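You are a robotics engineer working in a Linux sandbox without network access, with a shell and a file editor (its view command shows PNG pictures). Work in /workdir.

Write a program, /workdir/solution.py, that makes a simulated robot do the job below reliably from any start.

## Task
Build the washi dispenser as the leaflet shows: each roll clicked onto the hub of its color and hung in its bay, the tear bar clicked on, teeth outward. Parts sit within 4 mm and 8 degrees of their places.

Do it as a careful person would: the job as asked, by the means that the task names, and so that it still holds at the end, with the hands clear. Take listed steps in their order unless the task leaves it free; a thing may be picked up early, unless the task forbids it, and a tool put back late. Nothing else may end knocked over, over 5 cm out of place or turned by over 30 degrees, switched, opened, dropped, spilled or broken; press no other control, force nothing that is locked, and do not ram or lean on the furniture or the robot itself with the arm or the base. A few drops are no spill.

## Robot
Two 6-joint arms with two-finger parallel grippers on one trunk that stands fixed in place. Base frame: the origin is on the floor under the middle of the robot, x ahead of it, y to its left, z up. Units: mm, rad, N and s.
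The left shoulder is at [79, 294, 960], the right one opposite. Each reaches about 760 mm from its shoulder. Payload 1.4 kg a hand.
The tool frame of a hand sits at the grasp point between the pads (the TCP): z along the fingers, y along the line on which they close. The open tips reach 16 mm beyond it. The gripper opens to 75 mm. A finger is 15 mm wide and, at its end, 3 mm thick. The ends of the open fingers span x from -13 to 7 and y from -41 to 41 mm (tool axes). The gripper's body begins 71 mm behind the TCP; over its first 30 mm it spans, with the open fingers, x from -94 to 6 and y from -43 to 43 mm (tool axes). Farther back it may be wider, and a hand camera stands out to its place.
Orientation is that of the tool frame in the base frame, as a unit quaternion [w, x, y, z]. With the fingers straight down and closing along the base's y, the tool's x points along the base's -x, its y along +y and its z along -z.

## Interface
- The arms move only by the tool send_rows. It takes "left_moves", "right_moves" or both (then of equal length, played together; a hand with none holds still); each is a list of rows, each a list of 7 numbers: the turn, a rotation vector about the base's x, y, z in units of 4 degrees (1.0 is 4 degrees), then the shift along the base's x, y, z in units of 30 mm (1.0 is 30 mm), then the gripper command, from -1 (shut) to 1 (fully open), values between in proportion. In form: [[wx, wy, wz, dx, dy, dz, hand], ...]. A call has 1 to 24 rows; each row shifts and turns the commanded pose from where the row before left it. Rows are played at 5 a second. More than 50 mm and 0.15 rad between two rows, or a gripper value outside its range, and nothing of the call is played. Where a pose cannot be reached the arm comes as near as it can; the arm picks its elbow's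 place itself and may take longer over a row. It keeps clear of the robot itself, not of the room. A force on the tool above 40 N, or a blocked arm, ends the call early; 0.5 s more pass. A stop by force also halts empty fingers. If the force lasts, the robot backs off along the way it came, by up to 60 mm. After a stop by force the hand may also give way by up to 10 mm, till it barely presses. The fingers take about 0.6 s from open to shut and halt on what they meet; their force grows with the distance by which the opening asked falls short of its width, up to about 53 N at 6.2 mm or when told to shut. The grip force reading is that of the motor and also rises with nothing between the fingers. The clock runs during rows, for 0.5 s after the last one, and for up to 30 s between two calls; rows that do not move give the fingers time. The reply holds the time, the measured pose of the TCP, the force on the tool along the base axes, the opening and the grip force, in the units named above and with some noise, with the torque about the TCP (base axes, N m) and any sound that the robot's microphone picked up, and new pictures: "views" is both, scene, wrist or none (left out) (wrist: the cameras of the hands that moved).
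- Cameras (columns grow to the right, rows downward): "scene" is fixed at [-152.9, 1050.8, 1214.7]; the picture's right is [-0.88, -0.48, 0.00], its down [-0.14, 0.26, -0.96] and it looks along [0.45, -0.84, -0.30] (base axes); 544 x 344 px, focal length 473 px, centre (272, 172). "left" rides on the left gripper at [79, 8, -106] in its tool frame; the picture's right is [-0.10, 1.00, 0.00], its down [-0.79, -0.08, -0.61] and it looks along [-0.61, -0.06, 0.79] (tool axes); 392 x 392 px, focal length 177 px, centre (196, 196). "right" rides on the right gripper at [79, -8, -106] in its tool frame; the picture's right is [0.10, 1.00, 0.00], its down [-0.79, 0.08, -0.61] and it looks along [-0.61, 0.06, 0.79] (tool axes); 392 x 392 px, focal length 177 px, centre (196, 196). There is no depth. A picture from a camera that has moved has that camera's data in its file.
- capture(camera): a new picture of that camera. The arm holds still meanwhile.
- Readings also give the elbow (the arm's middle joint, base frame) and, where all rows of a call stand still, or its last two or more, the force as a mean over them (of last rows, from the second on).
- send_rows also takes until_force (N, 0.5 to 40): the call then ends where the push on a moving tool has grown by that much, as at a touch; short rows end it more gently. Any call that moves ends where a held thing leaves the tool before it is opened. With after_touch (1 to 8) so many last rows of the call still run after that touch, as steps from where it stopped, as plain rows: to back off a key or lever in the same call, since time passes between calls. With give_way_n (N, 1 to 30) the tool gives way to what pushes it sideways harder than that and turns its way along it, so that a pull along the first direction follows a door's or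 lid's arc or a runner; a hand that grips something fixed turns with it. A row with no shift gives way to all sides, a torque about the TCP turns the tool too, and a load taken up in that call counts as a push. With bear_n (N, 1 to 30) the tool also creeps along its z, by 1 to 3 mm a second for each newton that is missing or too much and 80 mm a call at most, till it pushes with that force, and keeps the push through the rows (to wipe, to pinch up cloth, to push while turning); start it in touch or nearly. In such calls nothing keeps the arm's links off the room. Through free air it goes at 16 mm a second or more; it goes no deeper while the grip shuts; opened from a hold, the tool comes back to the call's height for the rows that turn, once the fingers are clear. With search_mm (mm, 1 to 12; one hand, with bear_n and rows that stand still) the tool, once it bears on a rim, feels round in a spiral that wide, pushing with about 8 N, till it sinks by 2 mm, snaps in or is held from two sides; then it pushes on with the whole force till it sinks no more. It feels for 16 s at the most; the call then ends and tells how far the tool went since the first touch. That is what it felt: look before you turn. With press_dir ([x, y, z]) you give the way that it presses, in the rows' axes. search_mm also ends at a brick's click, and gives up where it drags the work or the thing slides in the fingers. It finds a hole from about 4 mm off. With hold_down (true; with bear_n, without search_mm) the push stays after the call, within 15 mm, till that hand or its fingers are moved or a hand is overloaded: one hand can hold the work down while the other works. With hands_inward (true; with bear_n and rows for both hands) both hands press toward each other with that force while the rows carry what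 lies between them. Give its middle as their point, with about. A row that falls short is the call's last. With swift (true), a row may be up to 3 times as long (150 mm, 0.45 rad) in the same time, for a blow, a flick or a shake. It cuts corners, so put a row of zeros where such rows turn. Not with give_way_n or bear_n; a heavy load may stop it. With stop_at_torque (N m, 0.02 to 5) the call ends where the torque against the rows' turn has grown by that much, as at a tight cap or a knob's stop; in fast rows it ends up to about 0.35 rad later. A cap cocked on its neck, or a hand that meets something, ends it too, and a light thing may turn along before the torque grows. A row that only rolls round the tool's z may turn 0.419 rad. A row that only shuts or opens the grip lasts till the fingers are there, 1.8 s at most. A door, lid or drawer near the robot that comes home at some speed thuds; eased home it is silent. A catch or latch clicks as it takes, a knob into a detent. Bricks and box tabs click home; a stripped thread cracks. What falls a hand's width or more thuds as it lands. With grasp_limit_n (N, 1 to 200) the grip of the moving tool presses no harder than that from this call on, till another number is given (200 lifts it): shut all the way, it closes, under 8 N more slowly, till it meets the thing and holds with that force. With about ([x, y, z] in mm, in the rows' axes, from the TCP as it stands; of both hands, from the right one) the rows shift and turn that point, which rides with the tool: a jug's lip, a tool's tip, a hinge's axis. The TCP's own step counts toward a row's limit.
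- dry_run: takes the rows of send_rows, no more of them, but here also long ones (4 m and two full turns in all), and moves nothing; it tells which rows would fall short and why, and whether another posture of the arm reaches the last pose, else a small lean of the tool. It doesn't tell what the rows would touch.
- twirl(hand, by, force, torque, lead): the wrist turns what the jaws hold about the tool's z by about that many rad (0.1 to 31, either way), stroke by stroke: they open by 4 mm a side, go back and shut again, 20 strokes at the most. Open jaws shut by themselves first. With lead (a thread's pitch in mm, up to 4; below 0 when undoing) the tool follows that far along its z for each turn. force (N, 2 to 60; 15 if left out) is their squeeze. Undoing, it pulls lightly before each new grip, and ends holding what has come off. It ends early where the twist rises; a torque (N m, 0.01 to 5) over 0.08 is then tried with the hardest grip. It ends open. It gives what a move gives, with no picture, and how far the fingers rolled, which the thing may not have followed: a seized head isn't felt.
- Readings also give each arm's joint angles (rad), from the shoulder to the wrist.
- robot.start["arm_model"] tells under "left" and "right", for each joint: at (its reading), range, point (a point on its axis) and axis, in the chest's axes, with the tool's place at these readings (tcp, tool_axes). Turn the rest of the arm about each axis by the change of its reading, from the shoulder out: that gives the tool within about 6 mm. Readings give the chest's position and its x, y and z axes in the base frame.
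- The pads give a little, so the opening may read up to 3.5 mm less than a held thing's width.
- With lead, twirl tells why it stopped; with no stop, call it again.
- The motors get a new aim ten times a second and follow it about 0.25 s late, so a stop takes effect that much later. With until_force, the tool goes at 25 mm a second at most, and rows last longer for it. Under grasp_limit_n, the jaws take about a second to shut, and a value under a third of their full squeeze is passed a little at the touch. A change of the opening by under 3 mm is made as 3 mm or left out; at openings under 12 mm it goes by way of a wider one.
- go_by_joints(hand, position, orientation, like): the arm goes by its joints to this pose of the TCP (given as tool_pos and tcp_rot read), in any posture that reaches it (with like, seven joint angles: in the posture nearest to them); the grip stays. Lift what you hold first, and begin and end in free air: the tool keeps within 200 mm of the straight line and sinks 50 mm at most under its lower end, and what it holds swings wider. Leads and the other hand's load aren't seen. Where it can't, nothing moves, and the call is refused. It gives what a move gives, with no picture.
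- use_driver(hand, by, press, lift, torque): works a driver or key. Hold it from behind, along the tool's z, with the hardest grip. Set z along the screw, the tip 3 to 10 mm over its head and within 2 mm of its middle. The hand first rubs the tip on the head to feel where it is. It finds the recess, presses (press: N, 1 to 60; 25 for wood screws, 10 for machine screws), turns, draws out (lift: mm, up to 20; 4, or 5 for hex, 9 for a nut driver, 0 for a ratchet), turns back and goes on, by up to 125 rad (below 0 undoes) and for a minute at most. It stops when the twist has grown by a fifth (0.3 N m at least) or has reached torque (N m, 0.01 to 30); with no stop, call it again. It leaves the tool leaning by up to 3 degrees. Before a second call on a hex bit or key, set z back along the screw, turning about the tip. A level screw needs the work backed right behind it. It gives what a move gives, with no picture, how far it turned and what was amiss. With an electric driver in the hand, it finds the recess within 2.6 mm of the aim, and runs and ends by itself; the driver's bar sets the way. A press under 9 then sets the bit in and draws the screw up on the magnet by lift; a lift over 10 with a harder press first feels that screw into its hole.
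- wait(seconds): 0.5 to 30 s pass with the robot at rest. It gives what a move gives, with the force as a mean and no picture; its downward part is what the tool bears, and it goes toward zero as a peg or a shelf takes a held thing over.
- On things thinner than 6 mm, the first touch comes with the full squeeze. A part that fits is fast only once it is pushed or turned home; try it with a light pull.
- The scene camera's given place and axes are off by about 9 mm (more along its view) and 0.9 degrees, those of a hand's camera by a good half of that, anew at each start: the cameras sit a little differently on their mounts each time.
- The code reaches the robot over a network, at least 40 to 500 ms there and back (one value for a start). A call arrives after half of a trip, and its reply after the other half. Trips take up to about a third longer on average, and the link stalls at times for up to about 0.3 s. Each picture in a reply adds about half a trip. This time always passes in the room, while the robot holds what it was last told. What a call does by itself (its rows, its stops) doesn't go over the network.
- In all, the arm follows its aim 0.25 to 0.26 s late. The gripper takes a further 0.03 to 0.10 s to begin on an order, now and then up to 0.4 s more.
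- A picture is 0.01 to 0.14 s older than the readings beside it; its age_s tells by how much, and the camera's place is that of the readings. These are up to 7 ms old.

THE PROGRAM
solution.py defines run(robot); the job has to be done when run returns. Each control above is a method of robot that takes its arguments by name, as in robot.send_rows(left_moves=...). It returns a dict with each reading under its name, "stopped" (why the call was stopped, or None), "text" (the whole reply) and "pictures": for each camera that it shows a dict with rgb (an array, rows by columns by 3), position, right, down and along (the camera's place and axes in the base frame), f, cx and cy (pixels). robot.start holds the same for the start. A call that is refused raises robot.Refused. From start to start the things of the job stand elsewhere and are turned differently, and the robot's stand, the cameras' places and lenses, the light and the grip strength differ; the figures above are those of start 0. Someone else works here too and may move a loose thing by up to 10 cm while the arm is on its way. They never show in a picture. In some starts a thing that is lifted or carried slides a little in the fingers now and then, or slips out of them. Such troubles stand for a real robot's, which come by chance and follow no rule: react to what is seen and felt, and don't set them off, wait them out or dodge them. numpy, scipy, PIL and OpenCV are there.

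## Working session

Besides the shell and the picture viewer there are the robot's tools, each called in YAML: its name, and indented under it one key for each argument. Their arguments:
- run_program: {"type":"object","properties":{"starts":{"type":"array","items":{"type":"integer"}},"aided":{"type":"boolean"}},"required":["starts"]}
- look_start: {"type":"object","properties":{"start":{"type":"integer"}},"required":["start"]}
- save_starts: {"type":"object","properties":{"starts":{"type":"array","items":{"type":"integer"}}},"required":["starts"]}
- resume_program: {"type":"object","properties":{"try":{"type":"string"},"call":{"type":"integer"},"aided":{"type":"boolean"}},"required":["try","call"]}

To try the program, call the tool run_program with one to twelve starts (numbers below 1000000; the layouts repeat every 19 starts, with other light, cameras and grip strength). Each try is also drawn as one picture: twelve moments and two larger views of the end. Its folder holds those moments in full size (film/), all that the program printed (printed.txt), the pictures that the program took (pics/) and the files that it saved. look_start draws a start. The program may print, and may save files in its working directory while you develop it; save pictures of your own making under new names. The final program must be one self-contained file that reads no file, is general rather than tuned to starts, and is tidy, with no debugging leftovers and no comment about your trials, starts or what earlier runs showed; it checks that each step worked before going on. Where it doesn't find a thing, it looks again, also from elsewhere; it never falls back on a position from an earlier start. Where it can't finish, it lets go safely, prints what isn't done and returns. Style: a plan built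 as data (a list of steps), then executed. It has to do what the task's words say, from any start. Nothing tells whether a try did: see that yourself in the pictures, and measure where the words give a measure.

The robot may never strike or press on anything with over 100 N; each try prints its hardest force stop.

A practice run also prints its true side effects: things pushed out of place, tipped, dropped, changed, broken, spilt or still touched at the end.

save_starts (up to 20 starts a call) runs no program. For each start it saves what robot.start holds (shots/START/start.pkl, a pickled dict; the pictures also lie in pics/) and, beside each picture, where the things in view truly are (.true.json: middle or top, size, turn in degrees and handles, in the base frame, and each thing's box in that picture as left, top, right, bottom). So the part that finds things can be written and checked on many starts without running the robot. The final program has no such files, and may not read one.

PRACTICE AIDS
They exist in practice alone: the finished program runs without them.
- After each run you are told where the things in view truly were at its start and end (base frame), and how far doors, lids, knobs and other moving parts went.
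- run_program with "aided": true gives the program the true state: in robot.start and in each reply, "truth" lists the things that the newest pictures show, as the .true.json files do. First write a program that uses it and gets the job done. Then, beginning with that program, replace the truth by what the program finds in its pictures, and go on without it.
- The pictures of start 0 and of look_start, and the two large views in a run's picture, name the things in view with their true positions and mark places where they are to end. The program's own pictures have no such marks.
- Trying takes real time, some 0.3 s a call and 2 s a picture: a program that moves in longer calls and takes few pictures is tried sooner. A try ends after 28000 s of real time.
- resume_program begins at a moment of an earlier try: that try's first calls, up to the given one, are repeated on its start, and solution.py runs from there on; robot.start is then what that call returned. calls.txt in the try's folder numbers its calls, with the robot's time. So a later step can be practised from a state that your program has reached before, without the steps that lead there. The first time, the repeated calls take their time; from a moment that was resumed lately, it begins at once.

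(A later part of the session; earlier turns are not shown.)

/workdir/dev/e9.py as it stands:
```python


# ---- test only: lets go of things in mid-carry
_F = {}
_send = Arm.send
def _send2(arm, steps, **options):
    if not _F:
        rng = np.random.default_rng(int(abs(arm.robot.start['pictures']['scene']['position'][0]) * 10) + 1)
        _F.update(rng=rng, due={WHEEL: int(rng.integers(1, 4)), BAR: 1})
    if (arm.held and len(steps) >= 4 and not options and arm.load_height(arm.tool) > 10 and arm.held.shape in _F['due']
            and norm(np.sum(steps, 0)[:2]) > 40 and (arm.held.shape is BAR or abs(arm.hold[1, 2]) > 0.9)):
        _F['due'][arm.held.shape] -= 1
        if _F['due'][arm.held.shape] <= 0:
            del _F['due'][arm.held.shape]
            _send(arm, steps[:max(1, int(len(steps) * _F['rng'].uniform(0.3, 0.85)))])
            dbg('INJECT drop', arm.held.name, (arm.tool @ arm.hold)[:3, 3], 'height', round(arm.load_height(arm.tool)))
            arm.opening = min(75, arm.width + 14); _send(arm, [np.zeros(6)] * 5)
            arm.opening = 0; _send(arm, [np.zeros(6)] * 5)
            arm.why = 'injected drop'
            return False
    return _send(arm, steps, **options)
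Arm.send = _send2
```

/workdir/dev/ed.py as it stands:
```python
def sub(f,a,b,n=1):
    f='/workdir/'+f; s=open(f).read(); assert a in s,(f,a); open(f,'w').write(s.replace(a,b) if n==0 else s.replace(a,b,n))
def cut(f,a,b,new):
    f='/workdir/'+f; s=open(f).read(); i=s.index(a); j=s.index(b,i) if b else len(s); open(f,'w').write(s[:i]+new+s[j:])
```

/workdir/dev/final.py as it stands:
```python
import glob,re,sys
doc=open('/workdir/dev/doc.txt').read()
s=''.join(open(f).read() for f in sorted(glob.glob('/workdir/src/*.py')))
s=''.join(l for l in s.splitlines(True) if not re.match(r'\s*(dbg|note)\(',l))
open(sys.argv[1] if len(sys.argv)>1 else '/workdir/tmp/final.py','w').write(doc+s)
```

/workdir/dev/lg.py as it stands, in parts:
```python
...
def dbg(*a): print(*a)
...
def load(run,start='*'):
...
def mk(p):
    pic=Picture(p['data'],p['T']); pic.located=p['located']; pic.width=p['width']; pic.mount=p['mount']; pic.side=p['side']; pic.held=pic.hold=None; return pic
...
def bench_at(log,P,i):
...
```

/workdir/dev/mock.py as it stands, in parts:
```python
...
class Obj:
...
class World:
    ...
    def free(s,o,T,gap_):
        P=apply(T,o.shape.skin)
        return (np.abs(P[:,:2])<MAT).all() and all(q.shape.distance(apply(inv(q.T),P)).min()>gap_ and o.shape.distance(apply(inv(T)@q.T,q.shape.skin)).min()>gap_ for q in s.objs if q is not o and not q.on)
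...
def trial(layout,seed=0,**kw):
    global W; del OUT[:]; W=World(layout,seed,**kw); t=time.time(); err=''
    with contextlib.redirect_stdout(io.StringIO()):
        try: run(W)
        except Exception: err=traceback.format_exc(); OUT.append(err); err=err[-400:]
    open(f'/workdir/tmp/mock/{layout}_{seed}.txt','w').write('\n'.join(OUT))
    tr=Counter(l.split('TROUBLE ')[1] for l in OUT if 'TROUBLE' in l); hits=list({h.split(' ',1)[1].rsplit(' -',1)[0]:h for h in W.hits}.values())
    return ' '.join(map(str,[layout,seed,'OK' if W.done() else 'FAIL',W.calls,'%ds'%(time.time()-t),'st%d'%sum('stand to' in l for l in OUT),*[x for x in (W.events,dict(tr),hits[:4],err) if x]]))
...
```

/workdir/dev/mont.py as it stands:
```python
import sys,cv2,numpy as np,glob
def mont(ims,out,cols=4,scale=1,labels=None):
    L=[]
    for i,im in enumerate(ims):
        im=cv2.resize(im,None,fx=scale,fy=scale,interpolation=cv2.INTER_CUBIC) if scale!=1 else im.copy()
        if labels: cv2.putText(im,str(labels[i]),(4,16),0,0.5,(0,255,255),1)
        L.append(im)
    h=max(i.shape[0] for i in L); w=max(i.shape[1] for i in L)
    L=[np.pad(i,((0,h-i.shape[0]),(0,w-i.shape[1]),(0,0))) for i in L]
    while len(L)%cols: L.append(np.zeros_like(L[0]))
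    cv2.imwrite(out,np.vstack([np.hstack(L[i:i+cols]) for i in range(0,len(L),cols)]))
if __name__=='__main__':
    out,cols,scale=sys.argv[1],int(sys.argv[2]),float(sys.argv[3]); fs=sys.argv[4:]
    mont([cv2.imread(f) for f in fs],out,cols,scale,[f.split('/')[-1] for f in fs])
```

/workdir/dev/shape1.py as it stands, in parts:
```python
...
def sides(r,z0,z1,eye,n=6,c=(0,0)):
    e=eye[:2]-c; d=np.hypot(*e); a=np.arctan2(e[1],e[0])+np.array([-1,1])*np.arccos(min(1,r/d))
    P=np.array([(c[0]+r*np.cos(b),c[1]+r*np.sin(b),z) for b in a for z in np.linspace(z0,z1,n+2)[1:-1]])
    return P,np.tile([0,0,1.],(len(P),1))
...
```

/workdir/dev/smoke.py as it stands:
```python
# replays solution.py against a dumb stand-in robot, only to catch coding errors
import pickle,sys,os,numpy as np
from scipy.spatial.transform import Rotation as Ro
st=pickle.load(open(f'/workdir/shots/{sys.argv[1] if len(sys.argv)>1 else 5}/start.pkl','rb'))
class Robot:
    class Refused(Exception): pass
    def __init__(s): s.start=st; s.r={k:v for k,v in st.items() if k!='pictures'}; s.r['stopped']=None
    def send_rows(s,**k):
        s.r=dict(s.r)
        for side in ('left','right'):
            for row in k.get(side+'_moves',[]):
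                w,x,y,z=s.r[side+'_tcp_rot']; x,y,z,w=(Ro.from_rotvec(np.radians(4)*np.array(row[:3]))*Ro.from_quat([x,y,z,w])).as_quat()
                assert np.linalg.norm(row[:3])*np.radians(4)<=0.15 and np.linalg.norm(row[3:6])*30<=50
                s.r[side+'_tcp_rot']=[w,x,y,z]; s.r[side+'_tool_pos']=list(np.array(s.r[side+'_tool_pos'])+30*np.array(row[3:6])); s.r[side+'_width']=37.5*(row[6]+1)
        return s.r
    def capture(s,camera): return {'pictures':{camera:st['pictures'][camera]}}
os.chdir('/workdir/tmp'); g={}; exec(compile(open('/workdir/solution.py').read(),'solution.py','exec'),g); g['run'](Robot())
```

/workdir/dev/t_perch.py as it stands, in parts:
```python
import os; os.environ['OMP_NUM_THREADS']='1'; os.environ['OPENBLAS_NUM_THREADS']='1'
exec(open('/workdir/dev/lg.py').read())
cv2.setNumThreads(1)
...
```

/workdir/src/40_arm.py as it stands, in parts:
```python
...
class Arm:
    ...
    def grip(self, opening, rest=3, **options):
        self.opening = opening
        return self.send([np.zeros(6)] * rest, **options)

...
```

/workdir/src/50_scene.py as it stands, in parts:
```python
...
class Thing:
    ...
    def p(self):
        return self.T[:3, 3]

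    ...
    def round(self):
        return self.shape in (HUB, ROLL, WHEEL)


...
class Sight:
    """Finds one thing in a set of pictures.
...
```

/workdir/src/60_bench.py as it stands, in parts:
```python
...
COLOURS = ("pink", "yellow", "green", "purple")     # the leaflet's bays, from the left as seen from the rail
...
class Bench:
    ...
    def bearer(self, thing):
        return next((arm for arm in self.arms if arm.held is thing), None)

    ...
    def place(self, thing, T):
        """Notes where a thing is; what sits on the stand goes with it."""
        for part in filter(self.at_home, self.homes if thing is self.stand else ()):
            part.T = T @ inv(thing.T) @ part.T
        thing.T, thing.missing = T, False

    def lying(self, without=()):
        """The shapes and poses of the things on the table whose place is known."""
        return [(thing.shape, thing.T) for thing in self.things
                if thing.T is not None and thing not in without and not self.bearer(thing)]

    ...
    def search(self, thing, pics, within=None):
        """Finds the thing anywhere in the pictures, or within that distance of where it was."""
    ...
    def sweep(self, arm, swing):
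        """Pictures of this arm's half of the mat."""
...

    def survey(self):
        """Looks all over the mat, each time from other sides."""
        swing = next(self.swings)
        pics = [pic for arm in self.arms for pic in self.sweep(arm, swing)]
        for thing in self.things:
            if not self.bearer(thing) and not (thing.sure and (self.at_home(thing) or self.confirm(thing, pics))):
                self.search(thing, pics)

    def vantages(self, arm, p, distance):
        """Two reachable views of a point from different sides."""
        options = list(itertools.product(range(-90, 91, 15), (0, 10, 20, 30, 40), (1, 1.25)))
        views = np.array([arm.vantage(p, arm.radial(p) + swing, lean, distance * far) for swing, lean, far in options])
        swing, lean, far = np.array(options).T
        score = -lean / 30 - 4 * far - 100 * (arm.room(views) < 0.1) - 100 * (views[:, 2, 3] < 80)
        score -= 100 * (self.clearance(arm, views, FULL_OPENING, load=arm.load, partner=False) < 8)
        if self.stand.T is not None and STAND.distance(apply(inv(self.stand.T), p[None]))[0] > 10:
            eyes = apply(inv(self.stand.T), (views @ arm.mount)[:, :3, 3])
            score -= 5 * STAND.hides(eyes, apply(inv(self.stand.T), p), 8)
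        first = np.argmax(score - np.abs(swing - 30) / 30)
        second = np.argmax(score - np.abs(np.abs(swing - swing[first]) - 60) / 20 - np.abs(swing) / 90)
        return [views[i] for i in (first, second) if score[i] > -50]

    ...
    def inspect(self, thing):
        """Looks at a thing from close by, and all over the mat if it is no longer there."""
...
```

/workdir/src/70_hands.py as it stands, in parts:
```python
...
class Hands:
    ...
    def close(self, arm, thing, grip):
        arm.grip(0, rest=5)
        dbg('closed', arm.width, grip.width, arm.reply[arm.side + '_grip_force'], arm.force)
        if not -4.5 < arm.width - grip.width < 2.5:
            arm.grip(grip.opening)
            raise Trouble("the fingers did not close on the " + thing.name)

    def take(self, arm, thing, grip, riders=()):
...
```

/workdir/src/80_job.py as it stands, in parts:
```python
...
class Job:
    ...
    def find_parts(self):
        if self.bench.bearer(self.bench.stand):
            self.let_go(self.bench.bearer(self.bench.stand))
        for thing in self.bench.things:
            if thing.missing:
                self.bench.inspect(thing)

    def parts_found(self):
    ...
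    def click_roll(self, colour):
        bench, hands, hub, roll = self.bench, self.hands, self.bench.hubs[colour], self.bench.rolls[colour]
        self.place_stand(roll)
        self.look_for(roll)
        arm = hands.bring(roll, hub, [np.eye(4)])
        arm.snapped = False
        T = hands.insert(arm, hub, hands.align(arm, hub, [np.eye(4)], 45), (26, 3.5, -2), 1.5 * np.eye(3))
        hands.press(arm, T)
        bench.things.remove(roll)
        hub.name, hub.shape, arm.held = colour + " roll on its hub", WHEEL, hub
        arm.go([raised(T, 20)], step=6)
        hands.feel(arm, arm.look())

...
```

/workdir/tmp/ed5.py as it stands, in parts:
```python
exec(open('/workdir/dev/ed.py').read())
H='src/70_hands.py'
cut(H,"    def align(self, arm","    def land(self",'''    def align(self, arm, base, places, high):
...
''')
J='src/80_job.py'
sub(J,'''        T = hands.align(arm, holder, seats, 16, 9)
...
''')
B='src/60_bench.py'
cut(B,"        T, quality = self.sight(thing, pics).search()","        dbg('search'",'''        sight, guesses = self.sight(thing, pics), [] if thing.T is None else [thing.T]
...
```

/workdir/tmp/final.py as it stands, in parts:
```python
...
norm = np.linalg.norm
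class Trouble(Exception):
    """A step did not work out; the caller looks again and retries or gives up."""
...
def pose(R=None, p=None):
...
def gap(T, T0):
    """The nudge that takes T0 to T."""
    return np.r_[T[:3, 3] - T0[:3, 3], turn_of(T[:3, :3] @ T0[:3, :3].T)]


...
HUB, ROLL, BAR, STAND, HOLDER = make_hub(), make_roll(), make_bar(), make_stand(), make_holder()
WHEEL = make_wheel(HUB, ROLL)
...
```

```bash
cd /workdir && python3 - <<'EOF'
exec(open('/workdir/dev/ed.py').read())
f='src/60_bench.py'
cut(f,'    def survey(self):','        for thing in self.things:\n            if not self.bearer(thing) and not (thing.sure','''    def overview(self):
        """Pictures of all the mat, each time from other sides."""
        swing = next(self.swings)
        return [pic for arm in self.arms for pic in self.sweep(arm, swing)]

    def survey(self):
        pics = self.overview()
''')
sub(f,'''    def vantages(self''','''    def join(self, colour):
        """Notes that the roll is fast on its hub: the two are one thing now."""
        self.things.remove(self.rolls[colour])
        self.hubs[colour].name, self.hubs[colour].shape = colour + " roll on its hub", WHEEL

    def check_whole(self, wheel):
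        """A wheel may come apart in a fall; if its hub and its roll show at two places, they are two things again."""
        pics, others, roll = self.overview(), self.lying([wheel]), self.rolls[wheel.colour]
        (hub_at, first), (roll_at, second) = (Sight(Thing("", wheel.colour, shape), pics, others).search()
                                              for shape in (HUB, ROLL))
        dbg('whole?', round(first, 2), round(second, 2), first and hub_at[:3, 3], second and roll_at[:3, 3])
        if min(first, second) > 0.6 and norm(gap(hub_at, roll_at)[:3]) > 18:
            wheel.name, wheel.shape = wheel.colour + " hub", HUB
            self.things.append(roll)
            self.place(wheel, hub_at)
            self.place(roll, roll_at)

    def vantages(self''')
f='src/80_job.py'
sub(f,'''        for thing in self.bench.things:
            if thing.missing:
                self.bench.inspect(thing)
''','''        for wheel in self.bench.hubs.values():
            if wheel.missing and wheel.shape is WHEEL:
                self.bench.check_whole(wheel)
        for thing in self.bench.things:
            if thing.missing:
                self.bench.inspect(thing)
''')
sub(f,'''        bench.things.remove(roll)
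        hub.name, hub.shape, arm.held = colour + " roll on its hub", WHEEL, hub
''','''        bench.join(colour)
        arm.held = hub
''')
EOF
sed -n '/^class Job/,/# ---- the stand/p' src/80_job.py | head -32
cat > dev/t_whole.py <<'EOF'
exec(open('/workdir/dev/lg.py').read())
def drops(r,s):
    return [(int(l.split()[0][1:]),l.split()[3]) for l in open(f'/workdir/runs/{r:03d}_start{s}/dbg.txt') if 'INJECT drop' in l and 'on its hub' in l]
for r,s in [(21,41),(21,42),(21,45),(21,50),(22,42),(22,51),(22,53),(22,56),(22,55)]:
    log,P=load(r,str(s))
    for c,colour in drops(r,s):
        i=[k for k,p in enumerate(P) if p['call']>c][0]; b=bench_at(log,P,i)
        for t in list(b.things):
            if t.T is None: b.things.remove(t)
        for col in COLOURS[:COLOURS.index(colour)+1]: b.hubs[col].shape=WHEEL; b.hubs[col].T=dict(P[i]['things']).get(col+' roll on its hub'); b.things.append(b.hubs[col])
        b.overview=lambda:[mk(p) for p in P[i:i+2]]; print(r,s,colour,end=' '); w=b.hubs[colour]; b.check_whole(w); print('   ->',w.shape is WHEEL)
EOF
python3 dev/t_whole.py | paste - - | cut -c1-150
```

```text
class Job:
    def __init__(self, robot):
        self.bench = Bench(robot)
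        self.hands = Hands(self.bench)
        self.bar_clicked = self.checked = False

    def find_parts(self):
        if self.bench.bearer(self.bench.stand):
            self.let_go(self.bench.bearer(self.bench.stand))
        for wheel in self.bench.hubs.values():
            if wheel.missing and wheel.shape is WHEEL:
                self.bench.check_whole(wheel)
        for thing in self.bench.things:
            if thing.missing:
                self.bench.inspect(thing)

    def parts_found(self):
        return not any(thing.missing for thing in self.bench.things)

    def look_for(self, thing):
        """Makes sure where a thing is, with no other thing left in a hand."""
        self.empty_hands(but=thing)
        if not self.bench.bearer(thing):
            self.bench.inspect(thing)

    def empty_hands(self, but=None):
        for arm in self.bench.arms:
            if arm.held and arm.held is not but:
                self.put_aside(arm)

    def put_aside(self, arm):
        if arm.held is self.bench.stand:
21 41 green whole? 0.59 0.71 [-24.3  169.08  48.37] [-19.96 163.13  23.34]	   -> True
21 42 green whole? 0.61 0.77 [-29.65  98.59  27.61] [-26.47  97.32  14.48]	   -> True
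21 45 pink whole? 0.61 0.72 [-12.93 105.67  20.5 ] [-13.9  105.4   14.76]	   -> True
21 50 pink whole? 0.64 0.77 [ 28.03 128.34  25.21] [ 30.55 125.95  14.93]	   -> True
22 42 yellow whole? 0.58 0.73 [194.81  53.28  12.56] [194.24  52.33  13.48]	   -> True
22 51 pink whole? 0.51 0.53 [106.27 -40.38  29.36] [111.07 -43.73  12.56]	   -> True
22 53 green whole? 0.48 0.6 [ 24.6  -39.39  54.94] [ 23.25 -39.13  48.38]	   -> True
22 56 green whole? 0.5 0.5 [ 44.1  -50.11  23.9 ] [ 51.72 -48.65  15.72]	   -> True
22 55 pink whole? 0.38 0.88 [20.66 -5.26  8.68] [22.43 -9.44  7.49]	   -> True
```

```bash
cd /workdir && python3 - <<'EOF'
exec(open('/workdir/dev/ed.py').read())
sub('src/60_bench.py','if min(first, second) > 0.6 and norm(gap(hub_at, roll_at)[:3]) > 18:','if min(first, second) > 0.66 and norm(gap(hub_at, roll_at)[:2]) > 20:')
sub('src/70_hands.py','''            arm.grip(grip.opening)
            raise Trouble("the fingers did not''','''            arm.grip(grip.opening)
            thing.missing = not self.bench.bearer(thing)
            raise Trouble("the fingers did not''')
EOF
sed -i 's/due={WHEEL: int(rng.integers(1, 4)), BAR: 1}/due={WHEEL: int(rng.integers(1, 4))}/' dev/e9.py
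sh dev/mk.sh dev/none.py; timeout 400 python3 dev/mock.py "range(300,312)" "jitter=1,moves=2,slides=2,drops=2" | awk '{print $1,$2,$3,$4,$6}' | tr '\n' ';'; grep -l BUG tmp/mock/*_3[01]?.txt; sh dev/mk.sh dev/e9.py
```

```text
15 300 OK 538 st0;16 301 OK 525 st0;17 302 OK 537 st0;18 303 OK 522 st1;0 304 OK 506 st1;1 305 OK 595 st1;2 306 FAIL 966 st2;3 307 OK 540 st0;4 308 OK 489 st0;5 309 OK 544 st1;6 310 OK 576 st0;7 311 OK 553 st1;
```

run_program:
  starts: [55,36,53]

```text
start 55: the program ran to its end; ended at 1229 s after 737 calls; force stops 0; side effects: none; picture: runs/023_start55/film.png
truly, at the start (base frame, mm): dispenser stand middle [347.0, -25.0, 774.0], turned 121.0 degrees; pink hub middle [511.0, -35.0, 762.0], turned 120.0 degrees; yellow hub middle [380.0, 263.0, 763.0], turned -130.0 degrees; green hub middle [460.0, 330.0, 762.0], turned 178.0 degrees; purple hub middle [318.0, 132.0, 762.0], turned -33.0 degrees; pink washi roll middle [382.0, -256.0, 755.0], turned -172.0 degrees; yellow washi roll middle [489.0, 73.0, 755.0], turned 41.0 degrees; green washi roll middle [292.0, -275.0, 755.0], turned 55.0 degrees; purple washi roll middle [461.0, -185.0, 755.0], turned -103.0 degrees; tear bar middle [543.0, -200.0, 752.0], turned -84.0 degrees; hub holder middle [460.0, 210.0, 752.0], turned -90.0 degrees; mounting board middle [400.0, -680.0, 901.0], turned -90.0 degrees; blue work mat middle [420.0, 5.0, 744.0], turned -90.0 degrees; cats drawer middle [424.0, -763.0, 770.0], slid to 0.0 (shut 0.0, open 302.0); washi dispenser leaflet middle [699.0, -33.0, 873.0], turned -91.0 degrees
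truly, at the end (base frame, mm): dispenser stand middle [347.0, -25.0, 774.0], turned 121.0 degrees; pink hub middle [362.0, -70.0, 788.0], turned -149.0 degrees; yellow hub middle [346.0, -43.0, 788.0], turned 33.0 degrees; green hub middle [331.0, -17.0, 788.0], turned -149.0 degrees; purple hub middle [314.0, 10.0, 788.0], turned -149.0 degrees; pink washi roll middle [362.0, -70.0, 788.0], turned 31.0 degrees; yellow washi roll middle [346.0, -43.0, 788.0], turned -147.0 degrees; green washi roll middle [331.0, -17.0, 788.0], turned 31.0 degrees; purple washi roll middle [314.0, 10.0, 788.0], turned -149.0 degrees; tear bar middle [384.0, -2.0, 785.0], turned 121.0 degrees; mounting board middle [400.0, -680.0, 901.0], turned -90.0 degrees; hub holder middle [461.0, 210.0, 752.0], turned -90.0 degrees; cats drawer middle [424.0, -763.0, 770.0], slid to 0.0 (shut 0.0, open 302.0)
truly, parts that move: cats drawer slides from 0 (shut) to 302 (open) mm: 0 at the start, 0 to 0 on the way, 0 at the end
Trouble: the left hand was stopped on its way: injected drop
The dispenser is built.

start 36: the program ran to its end; ended at 1381 s after 766 calls; force stops 0; side effects: none; picture: runs/023_start36/film.png
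truly, at the start (base frame, mm): dispenser stand middle [347.0, -25.0, 774.0], turned 121.0 degrees; pink hub middle [511.0, -35.0, 762.0], turned 120.0 degrees; yellow hub middle [380.0, 263.0, 763.0], turned -130.0 degrees; green hub middle [460.0, 330.0, 762.0], turned 178.0 degrees; purple hub middle [318.0, 132.0, 762.0], turned -33.0 degrees; pink washi roll middle [382.0, -256.0, 755.0], turned -172.0 degrees; yellow washi roll middle [489.0, 73.0, 755.0], turned 41.0 degrees; green washi roll middle [292.0, -275.0, 755.0], turned 55.0 degrees; purple washi roll middle [461.0, -185.0, 755.0], turned -103.0 degrees; tear bar middle [543.0, -200.0, 752.0], turned -84.0 degrees; hub holder middle [460.0, 210.0, 752.0], turned -90.0 degrees; blue work mat middle [420.0, 5.0, 744.0], turned -90.0 degrees
truly, at the end (base frame, mm): dispenser stand middle [347.0, -25.0, 774.0], turned 121.0 degrees; pink hub middle [363.0, -70.0, 788.0], turned -149.0 degrees; yellow hub middle [346.0, -43.0, 788.0], turned -148.0 degrees; green hub middle [330.0, -17.0, 788.0], turned 30.0 degrees; purple hub middle [314.0, 10.0, 788.0], turned -149.0 degrees; pink washi roll middle [363.0, -70.0, 788.0], turned 31.0 degrees; yellow washi roll middle [346.0, -43.0, 788.0], turned -148.0 degrees; green washi roll middle [330.0, -17.0, 788.0], turned -150.0 degrees; purple washi roll middle [314.0, 10.0, 788.0], turned -149.0 degrees; tear bar middle [384.0, -2.0, 785.0], turned 121.0 degrees; mounting board middle [400.0, -680.0, 901.0], turned -90.0 degrees; hub holder middle [461.0, 210.0, 752.0], turned -90.0 degrees; cats drawer middle [424.0, -763.0, 770.0], slid to 0.0 (shut 0.0, open 302.0)
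truly, parts that move: cats drawer slides from 0 (shut) to 302 (open) mm: 0 at the start, 0 to 0 on the way, 0 at the end
Trouble: the pink hub is not where it was
Trouble: the left hand was stopped on its way: injected drop
Trouble: the fingers did not close on the pink roll on its hub
The dispenser is built.

start 53: the program ran to its end; ended at 1790 s after 878 calls; force stops 0; side effects: none; picture: runs/023_start53/film.png
truly, at the start (base frame, mm): dispenser stand middle [503.0, -121.0, 774.0], turned -88.0 degrees; pink hub middle [392.0, 37.0, 762.0], turned -25.0 degrees; yellow hub middle [499.0, 181.0, 763.0], turned -120.0 degrees; green hub middle [378.0, -69.0, 762.0], turned -65.0 degrees; purple hub middle [394.0, 122.0, 762.0], turned -169.0 degrees; pink washi roll middle [337.0, -134.0, 755.0], turned 11.0 degrees; yellow washi roll middle [537.0, -425.0, 755.0], turned -41.0 degrees; green washi roll middle [356.0, -284.0, 755.0], turned -41.0 degrees; purple washi roll middle [510.0, -275.0, 755.0], turned 120.0 degrees; tear bar middle [584.0, -305.0, 752.0], turned -84.0 degrees; blue work mat middle [460.0, -100.0, 744.0], turned -90.0 degrees; hub holder middle [500.0, 105.0, 752.0], turned -90.0 degrees
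truly, at the end (base frame, mm): dispenser stand middle [503.0, -121.0, 774.0], turned -88.0 degrees; pink hub middle [512.0, -75.0, 788.0], turned 3.0 degrees; yellow hub middle [513.0, -105.0, 788.0], turned 2.0 degrees; green hub middle [514.0, -137.0, 788.0], turned -178.0 degrees; purple hub middle [514.0, -168.0, 788.0], turned 2.0 degrees; pink washi roll middle [512.0, -75.0, 788.0], turned 3.0 degrees; yellow washi roll middle [513.0, -105.0, 788.0], turned -178.0 degrees; green washi roll middle [514.0, -137.0, 788.0], turned 2.0 degrees; purple washi roll middle [514.0, -168.0, 788.0], turned 0.0 degrees; tear bar middle [460.0, -123.0, 785.0], turned -88.0 degrees; mounting board middle [450.0, -780.0, 901.0], turned -90.0 degrees; blue work mat middle [460.0, -100.0, 744.0], turned -90.0 degrees; hub holder middle [500.0, 106.0, 752.0], turned -90.0 degrees
truly, parts that move: cats drawer slides from 0 (shut) to 302 (open) mm: 0 at the start, 0 to 0 on the way, 0 at the end
Trouble: the right hand was stopped on its way: injected drop
Trouble: the green roll on its hub is not where it was
Trouble: the green roll on its hub is not where it was
Trouble: the green roll on its hub is not where it was
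Trouble: the green roll on its hub is not where it was
Trouble: the green roll on its hub is not where it was
The dispenser is built.
```

```bash
cd /workdir && python3 dev/final.py /workdir/solution.py && for s in 55 36 53; do echo "== $s"; grep "INJECT\|whole?\|BUG" runs/023_start$s/dbg.txt | cut -c1-150; done
```

```text
== 55
c127 INJECT drop pink roll on its hub [ -3.8  -38.97  82.82] height 60
c154 whole? 0.57 0.76 [ 21.63 -26.77  20.04] [ 19.75 -21.07  14.65]
== 36
c156 INJECT drop pink roll on its hub [  -1.97 -104.56   82.01] height 59
c184 whole? 0.57 0.56 [  -6.62 -105.06   22.44] [  -9.25 -103.98   23.26]
c229 whole? 0.56 0.62 [  -0.96 -105.03   18.96] [  1.47 -99.     9.79]
== 53
c481 INJECT drop green roll on its hub [ 46.88 -18.47  91.15] height 69
c509 whole? 0.48 0.42 [ 22.68 -43.74  40.43] [ 17.57 -41.64  46.23]
```

```bash
cd /workdir && grep -c " drag " tmp/mock/2_306.txt; grep TROUBLE tmp/mock/2_306.txt | cut -d' ' -f3- | sort | uniq -c; cat > dev/t_apart.py <<'EOF'
import os; os.environ['OMP_NUM_THREADS']='1'; os.environ['OPENBLAS_NUM_THREADS']='1'
exec(open('/workdir/dev/lg.py').read())
cv2.setNumThreads(1)
def dbg(*a): pass
import multiprocessing as mp
def one(a):
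    log,P=load(*a); out=[]
    for c in COLOURS:
        b=bench_at(log,P,10); b.overview=lambda:[mk(p) for p in P[:10] if p['located']]
        h,r=b.hubs[c].p,b.rolls[c].p; b.join(c); b.check_whole(b.hubs[c])
        out.append(b.hubs[c].shape is HUB and b.rolls[c] in b.things and max(norm(b.hubs[c].p-h),norm(b.rolls[c].p-r))<3)
    return out
with mp.Pool(2) as pool: R=pool.map(one,[(20,s) for s in '41 42 45 50 51 52 53 54 55 56'.split()])
print(np.sum(R),'of',np.size(R))
EOF
timeout 400 python3 dev/t_apart.py
cat > dev/t_apart2.py <<'EOF'
__name__='x'; exec(open('/workdir/dev/mock.py').read())
_ev=World.event
def event(s,side):
    h=s.held[side]
    if h and h[0].shape is WHEEL and h[0].colour=='yellow' and not getattr(s,'split',0) and h[0].T[2,3]>45 and sum(map(bool,s.held.values()))==1:
        s.split=1; o=h[0]; o.shape=HUB; s.held[side]=None; s.open[side]=0.; r=Obj('yellow roll','yellow',ROLL,None)
        for q in (o,r):
            while True:
                T=pose(p=[s.rng.uniform(-100,100),s.rng.uniform(-150,150),-q.shape.bounds[0,2]])
                if s.free(q,T,15): break
            q.T=T
        s.objs.append(r); s.events.append('split'); return 'the held thing left the tool'
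World.event=event
for L in (3,8): print(trial(L,400+L)[:200])
EOF
python3 dev/t_apart2.py
```

```text
49
      1 the left hand was stopped on its way: the held thing left the tool
      7 the tear bar cannot be got into the right hold
38 of 40
3 403 OK 545 26s st0 ['split'] {'the right hand was stopped on its way: the held thing left the tool': 1}
8 408 OK 604 27s st0 ['split'] {'the left hand was stopped on its way: the held thing left the tool': 1}
```

```bash
cd /workdir && rm -rf src_v3 && cp -r src src_v3 && python3 dev/final.py && python3 dev/unused.py && python3 dev/final.py /workdir/solution.py && python3 -m py_compile solution.py && grep -n -i "dbg\|note(\|truth\|open(\|pickle\|__import__\|inject\|trial\|start [0-9]" solution.py; grep -n "print(" solution.py; sed -n '1,28p' solution.py; sed -n '/^    def check_all/,$p' solution.py; timeout 300 python3 dev/smoke.py 5 2>&1 | sort | uniq -c | cut -c1-200
```

```text
unused global run
default never used empty_hands but
long lines []
2109
2080:            print("Trouble:", trouble)
2108:    print("Not done: " + "; ".join(undone) if undone else "The dispenser is built.")
"""Builds the washi dispenser.

Colour by colour, the hub is stood in a hole of the holder, its roll is pressed on till it clicks, and the
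"wheel" that they make is passed to the other hand and hung in its bay. Then the tear bar is clicked onto the rail.

Everything is measured in a world frame fixed to the work mat: each picture from a hand is located by the mat's
outline and grid, which also shows the errors of the arm's readings, and the parts are found by fitting their
shapes to the pictures. Poses are 4 x 4 matrices; lengths are in mm. The plan is at the end of the file.
"""
import copy
import functools
import itertools
from collections import Counter, namedtuple

import cv2
import numpy as np
from scipy.ndimage import gaussian_filter1d
from scipy.optimize import least_squares
from scipy.spatial import ConvexHull
from scipy.spatial.distance import cdist
from scipy.spatial.transform import Rotation

X, Y, Z = np.eye(3)
inv = np.linalg.inv
norm = np.linalg.norm


class Trouble(Exception):
    def check_all(self):
        bench = self.bench
        pics = bench.inspect(bench.stand)
        self.checked = all([bench.check_home(part, pics) for part in bench.homes])

    def all_checked(self):
        return self.checked

    def finish(self):
        """Lets go of whatever is still held, and takes both hands away."""
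        self.attempt(self.empty_hands)
        for arm in self.bench.arms:
            if arm.held:
                self.attempt(self.let_go, arm)
        for arm in sorted(self.bench.arms, key=lambda arm: arm in self.bench.parked):
            self.attempt(self.bench.park, arm)

    def let_go(self, arm):
        """Lowers the load till it touches, and opens the fingers."""
        arm.follow([raised(arm.tool, -arm.load_height(arm.tool))], step=5, until_force=8)
        arm.held.sure = False
        self.hands.release(arm)

    def attempt(self, action, *arguments):
        """Whatever goes wrong in the action, the hands get clear of the work and the plan can go on."""
        try:
            action(*arguments)
        except Exception as trouble:
            print("Trouble:", trouble)
            self.hands.recover()


def make_plan():
    plan = [Step("find the parts", Job.find_parts, Job.parts_found, ())]
    for colour in COLOURS:
        plan += [Step("stand the %s hub in the holder" % colour, Job.seat_hub, Job.hub_seated, (colour,)),
                 Step("click the %s roll onto its hub" % colour, Job.click_roll, Job.roll_clicked, (colour,)),
                 Step("hang the %s roll in its bay" % colour, Job.hang_wheel, Job.wheel_hung, (colour,))]
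    return plan + [Step("click the tear bar on", Job.fit_bar, Job.bar_fitted, ()),
                   Step("check the dispenser", Job.check_all, Job.all_checked, ())]


def run(robot):
    """Always works on the first step of the plan that is not seen to be done."""
    job, plan, failures = Job(robot), make_plan(), Counter()
    for _ in range(5 * len(plan)):
        step = next((step for step in plan if not step.done(job, *step.arguments)), None)
        if step is None or failures[step] == TRIES:
            break
        job.hands.planner.variety = min(failures[step], 2)
        if failures[step] in (3, 5):
            job.attempt(job.empty_hands)
        job.attempt(step.work, job, *step.arguments)
        failures[step] += not step.done(job, *step.arguments)
    job.finish()
    undone = [step.text for step in plan if not step.done(job, *step.arguments)]
    print("Not done: " + "; ".join(undone) if undone else "The dispenser is built.")
      1 Not done: find the parts; stand the pink hub in the holder; click the pink roll onto its hub; hang the pink roll in its bay; stand the yellow hub in the holder; click the yellow roll onto its 
      7 Trouble: cannot find the holder
```

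```bash
cd /workdir && wc -l solution.py && python3 -m py_compile solution.py && echo ok && cp solution.py /tmp/sol_before.py && python3 dev/final.py /tmp/final_check.py && cmp /tmp/final_check.py solution.py && echo same; ls runs | tail -5
```

```text
2108 solution.py
ok
same
022_start55
022_start56
023_start36
023_start53
023_start55
```

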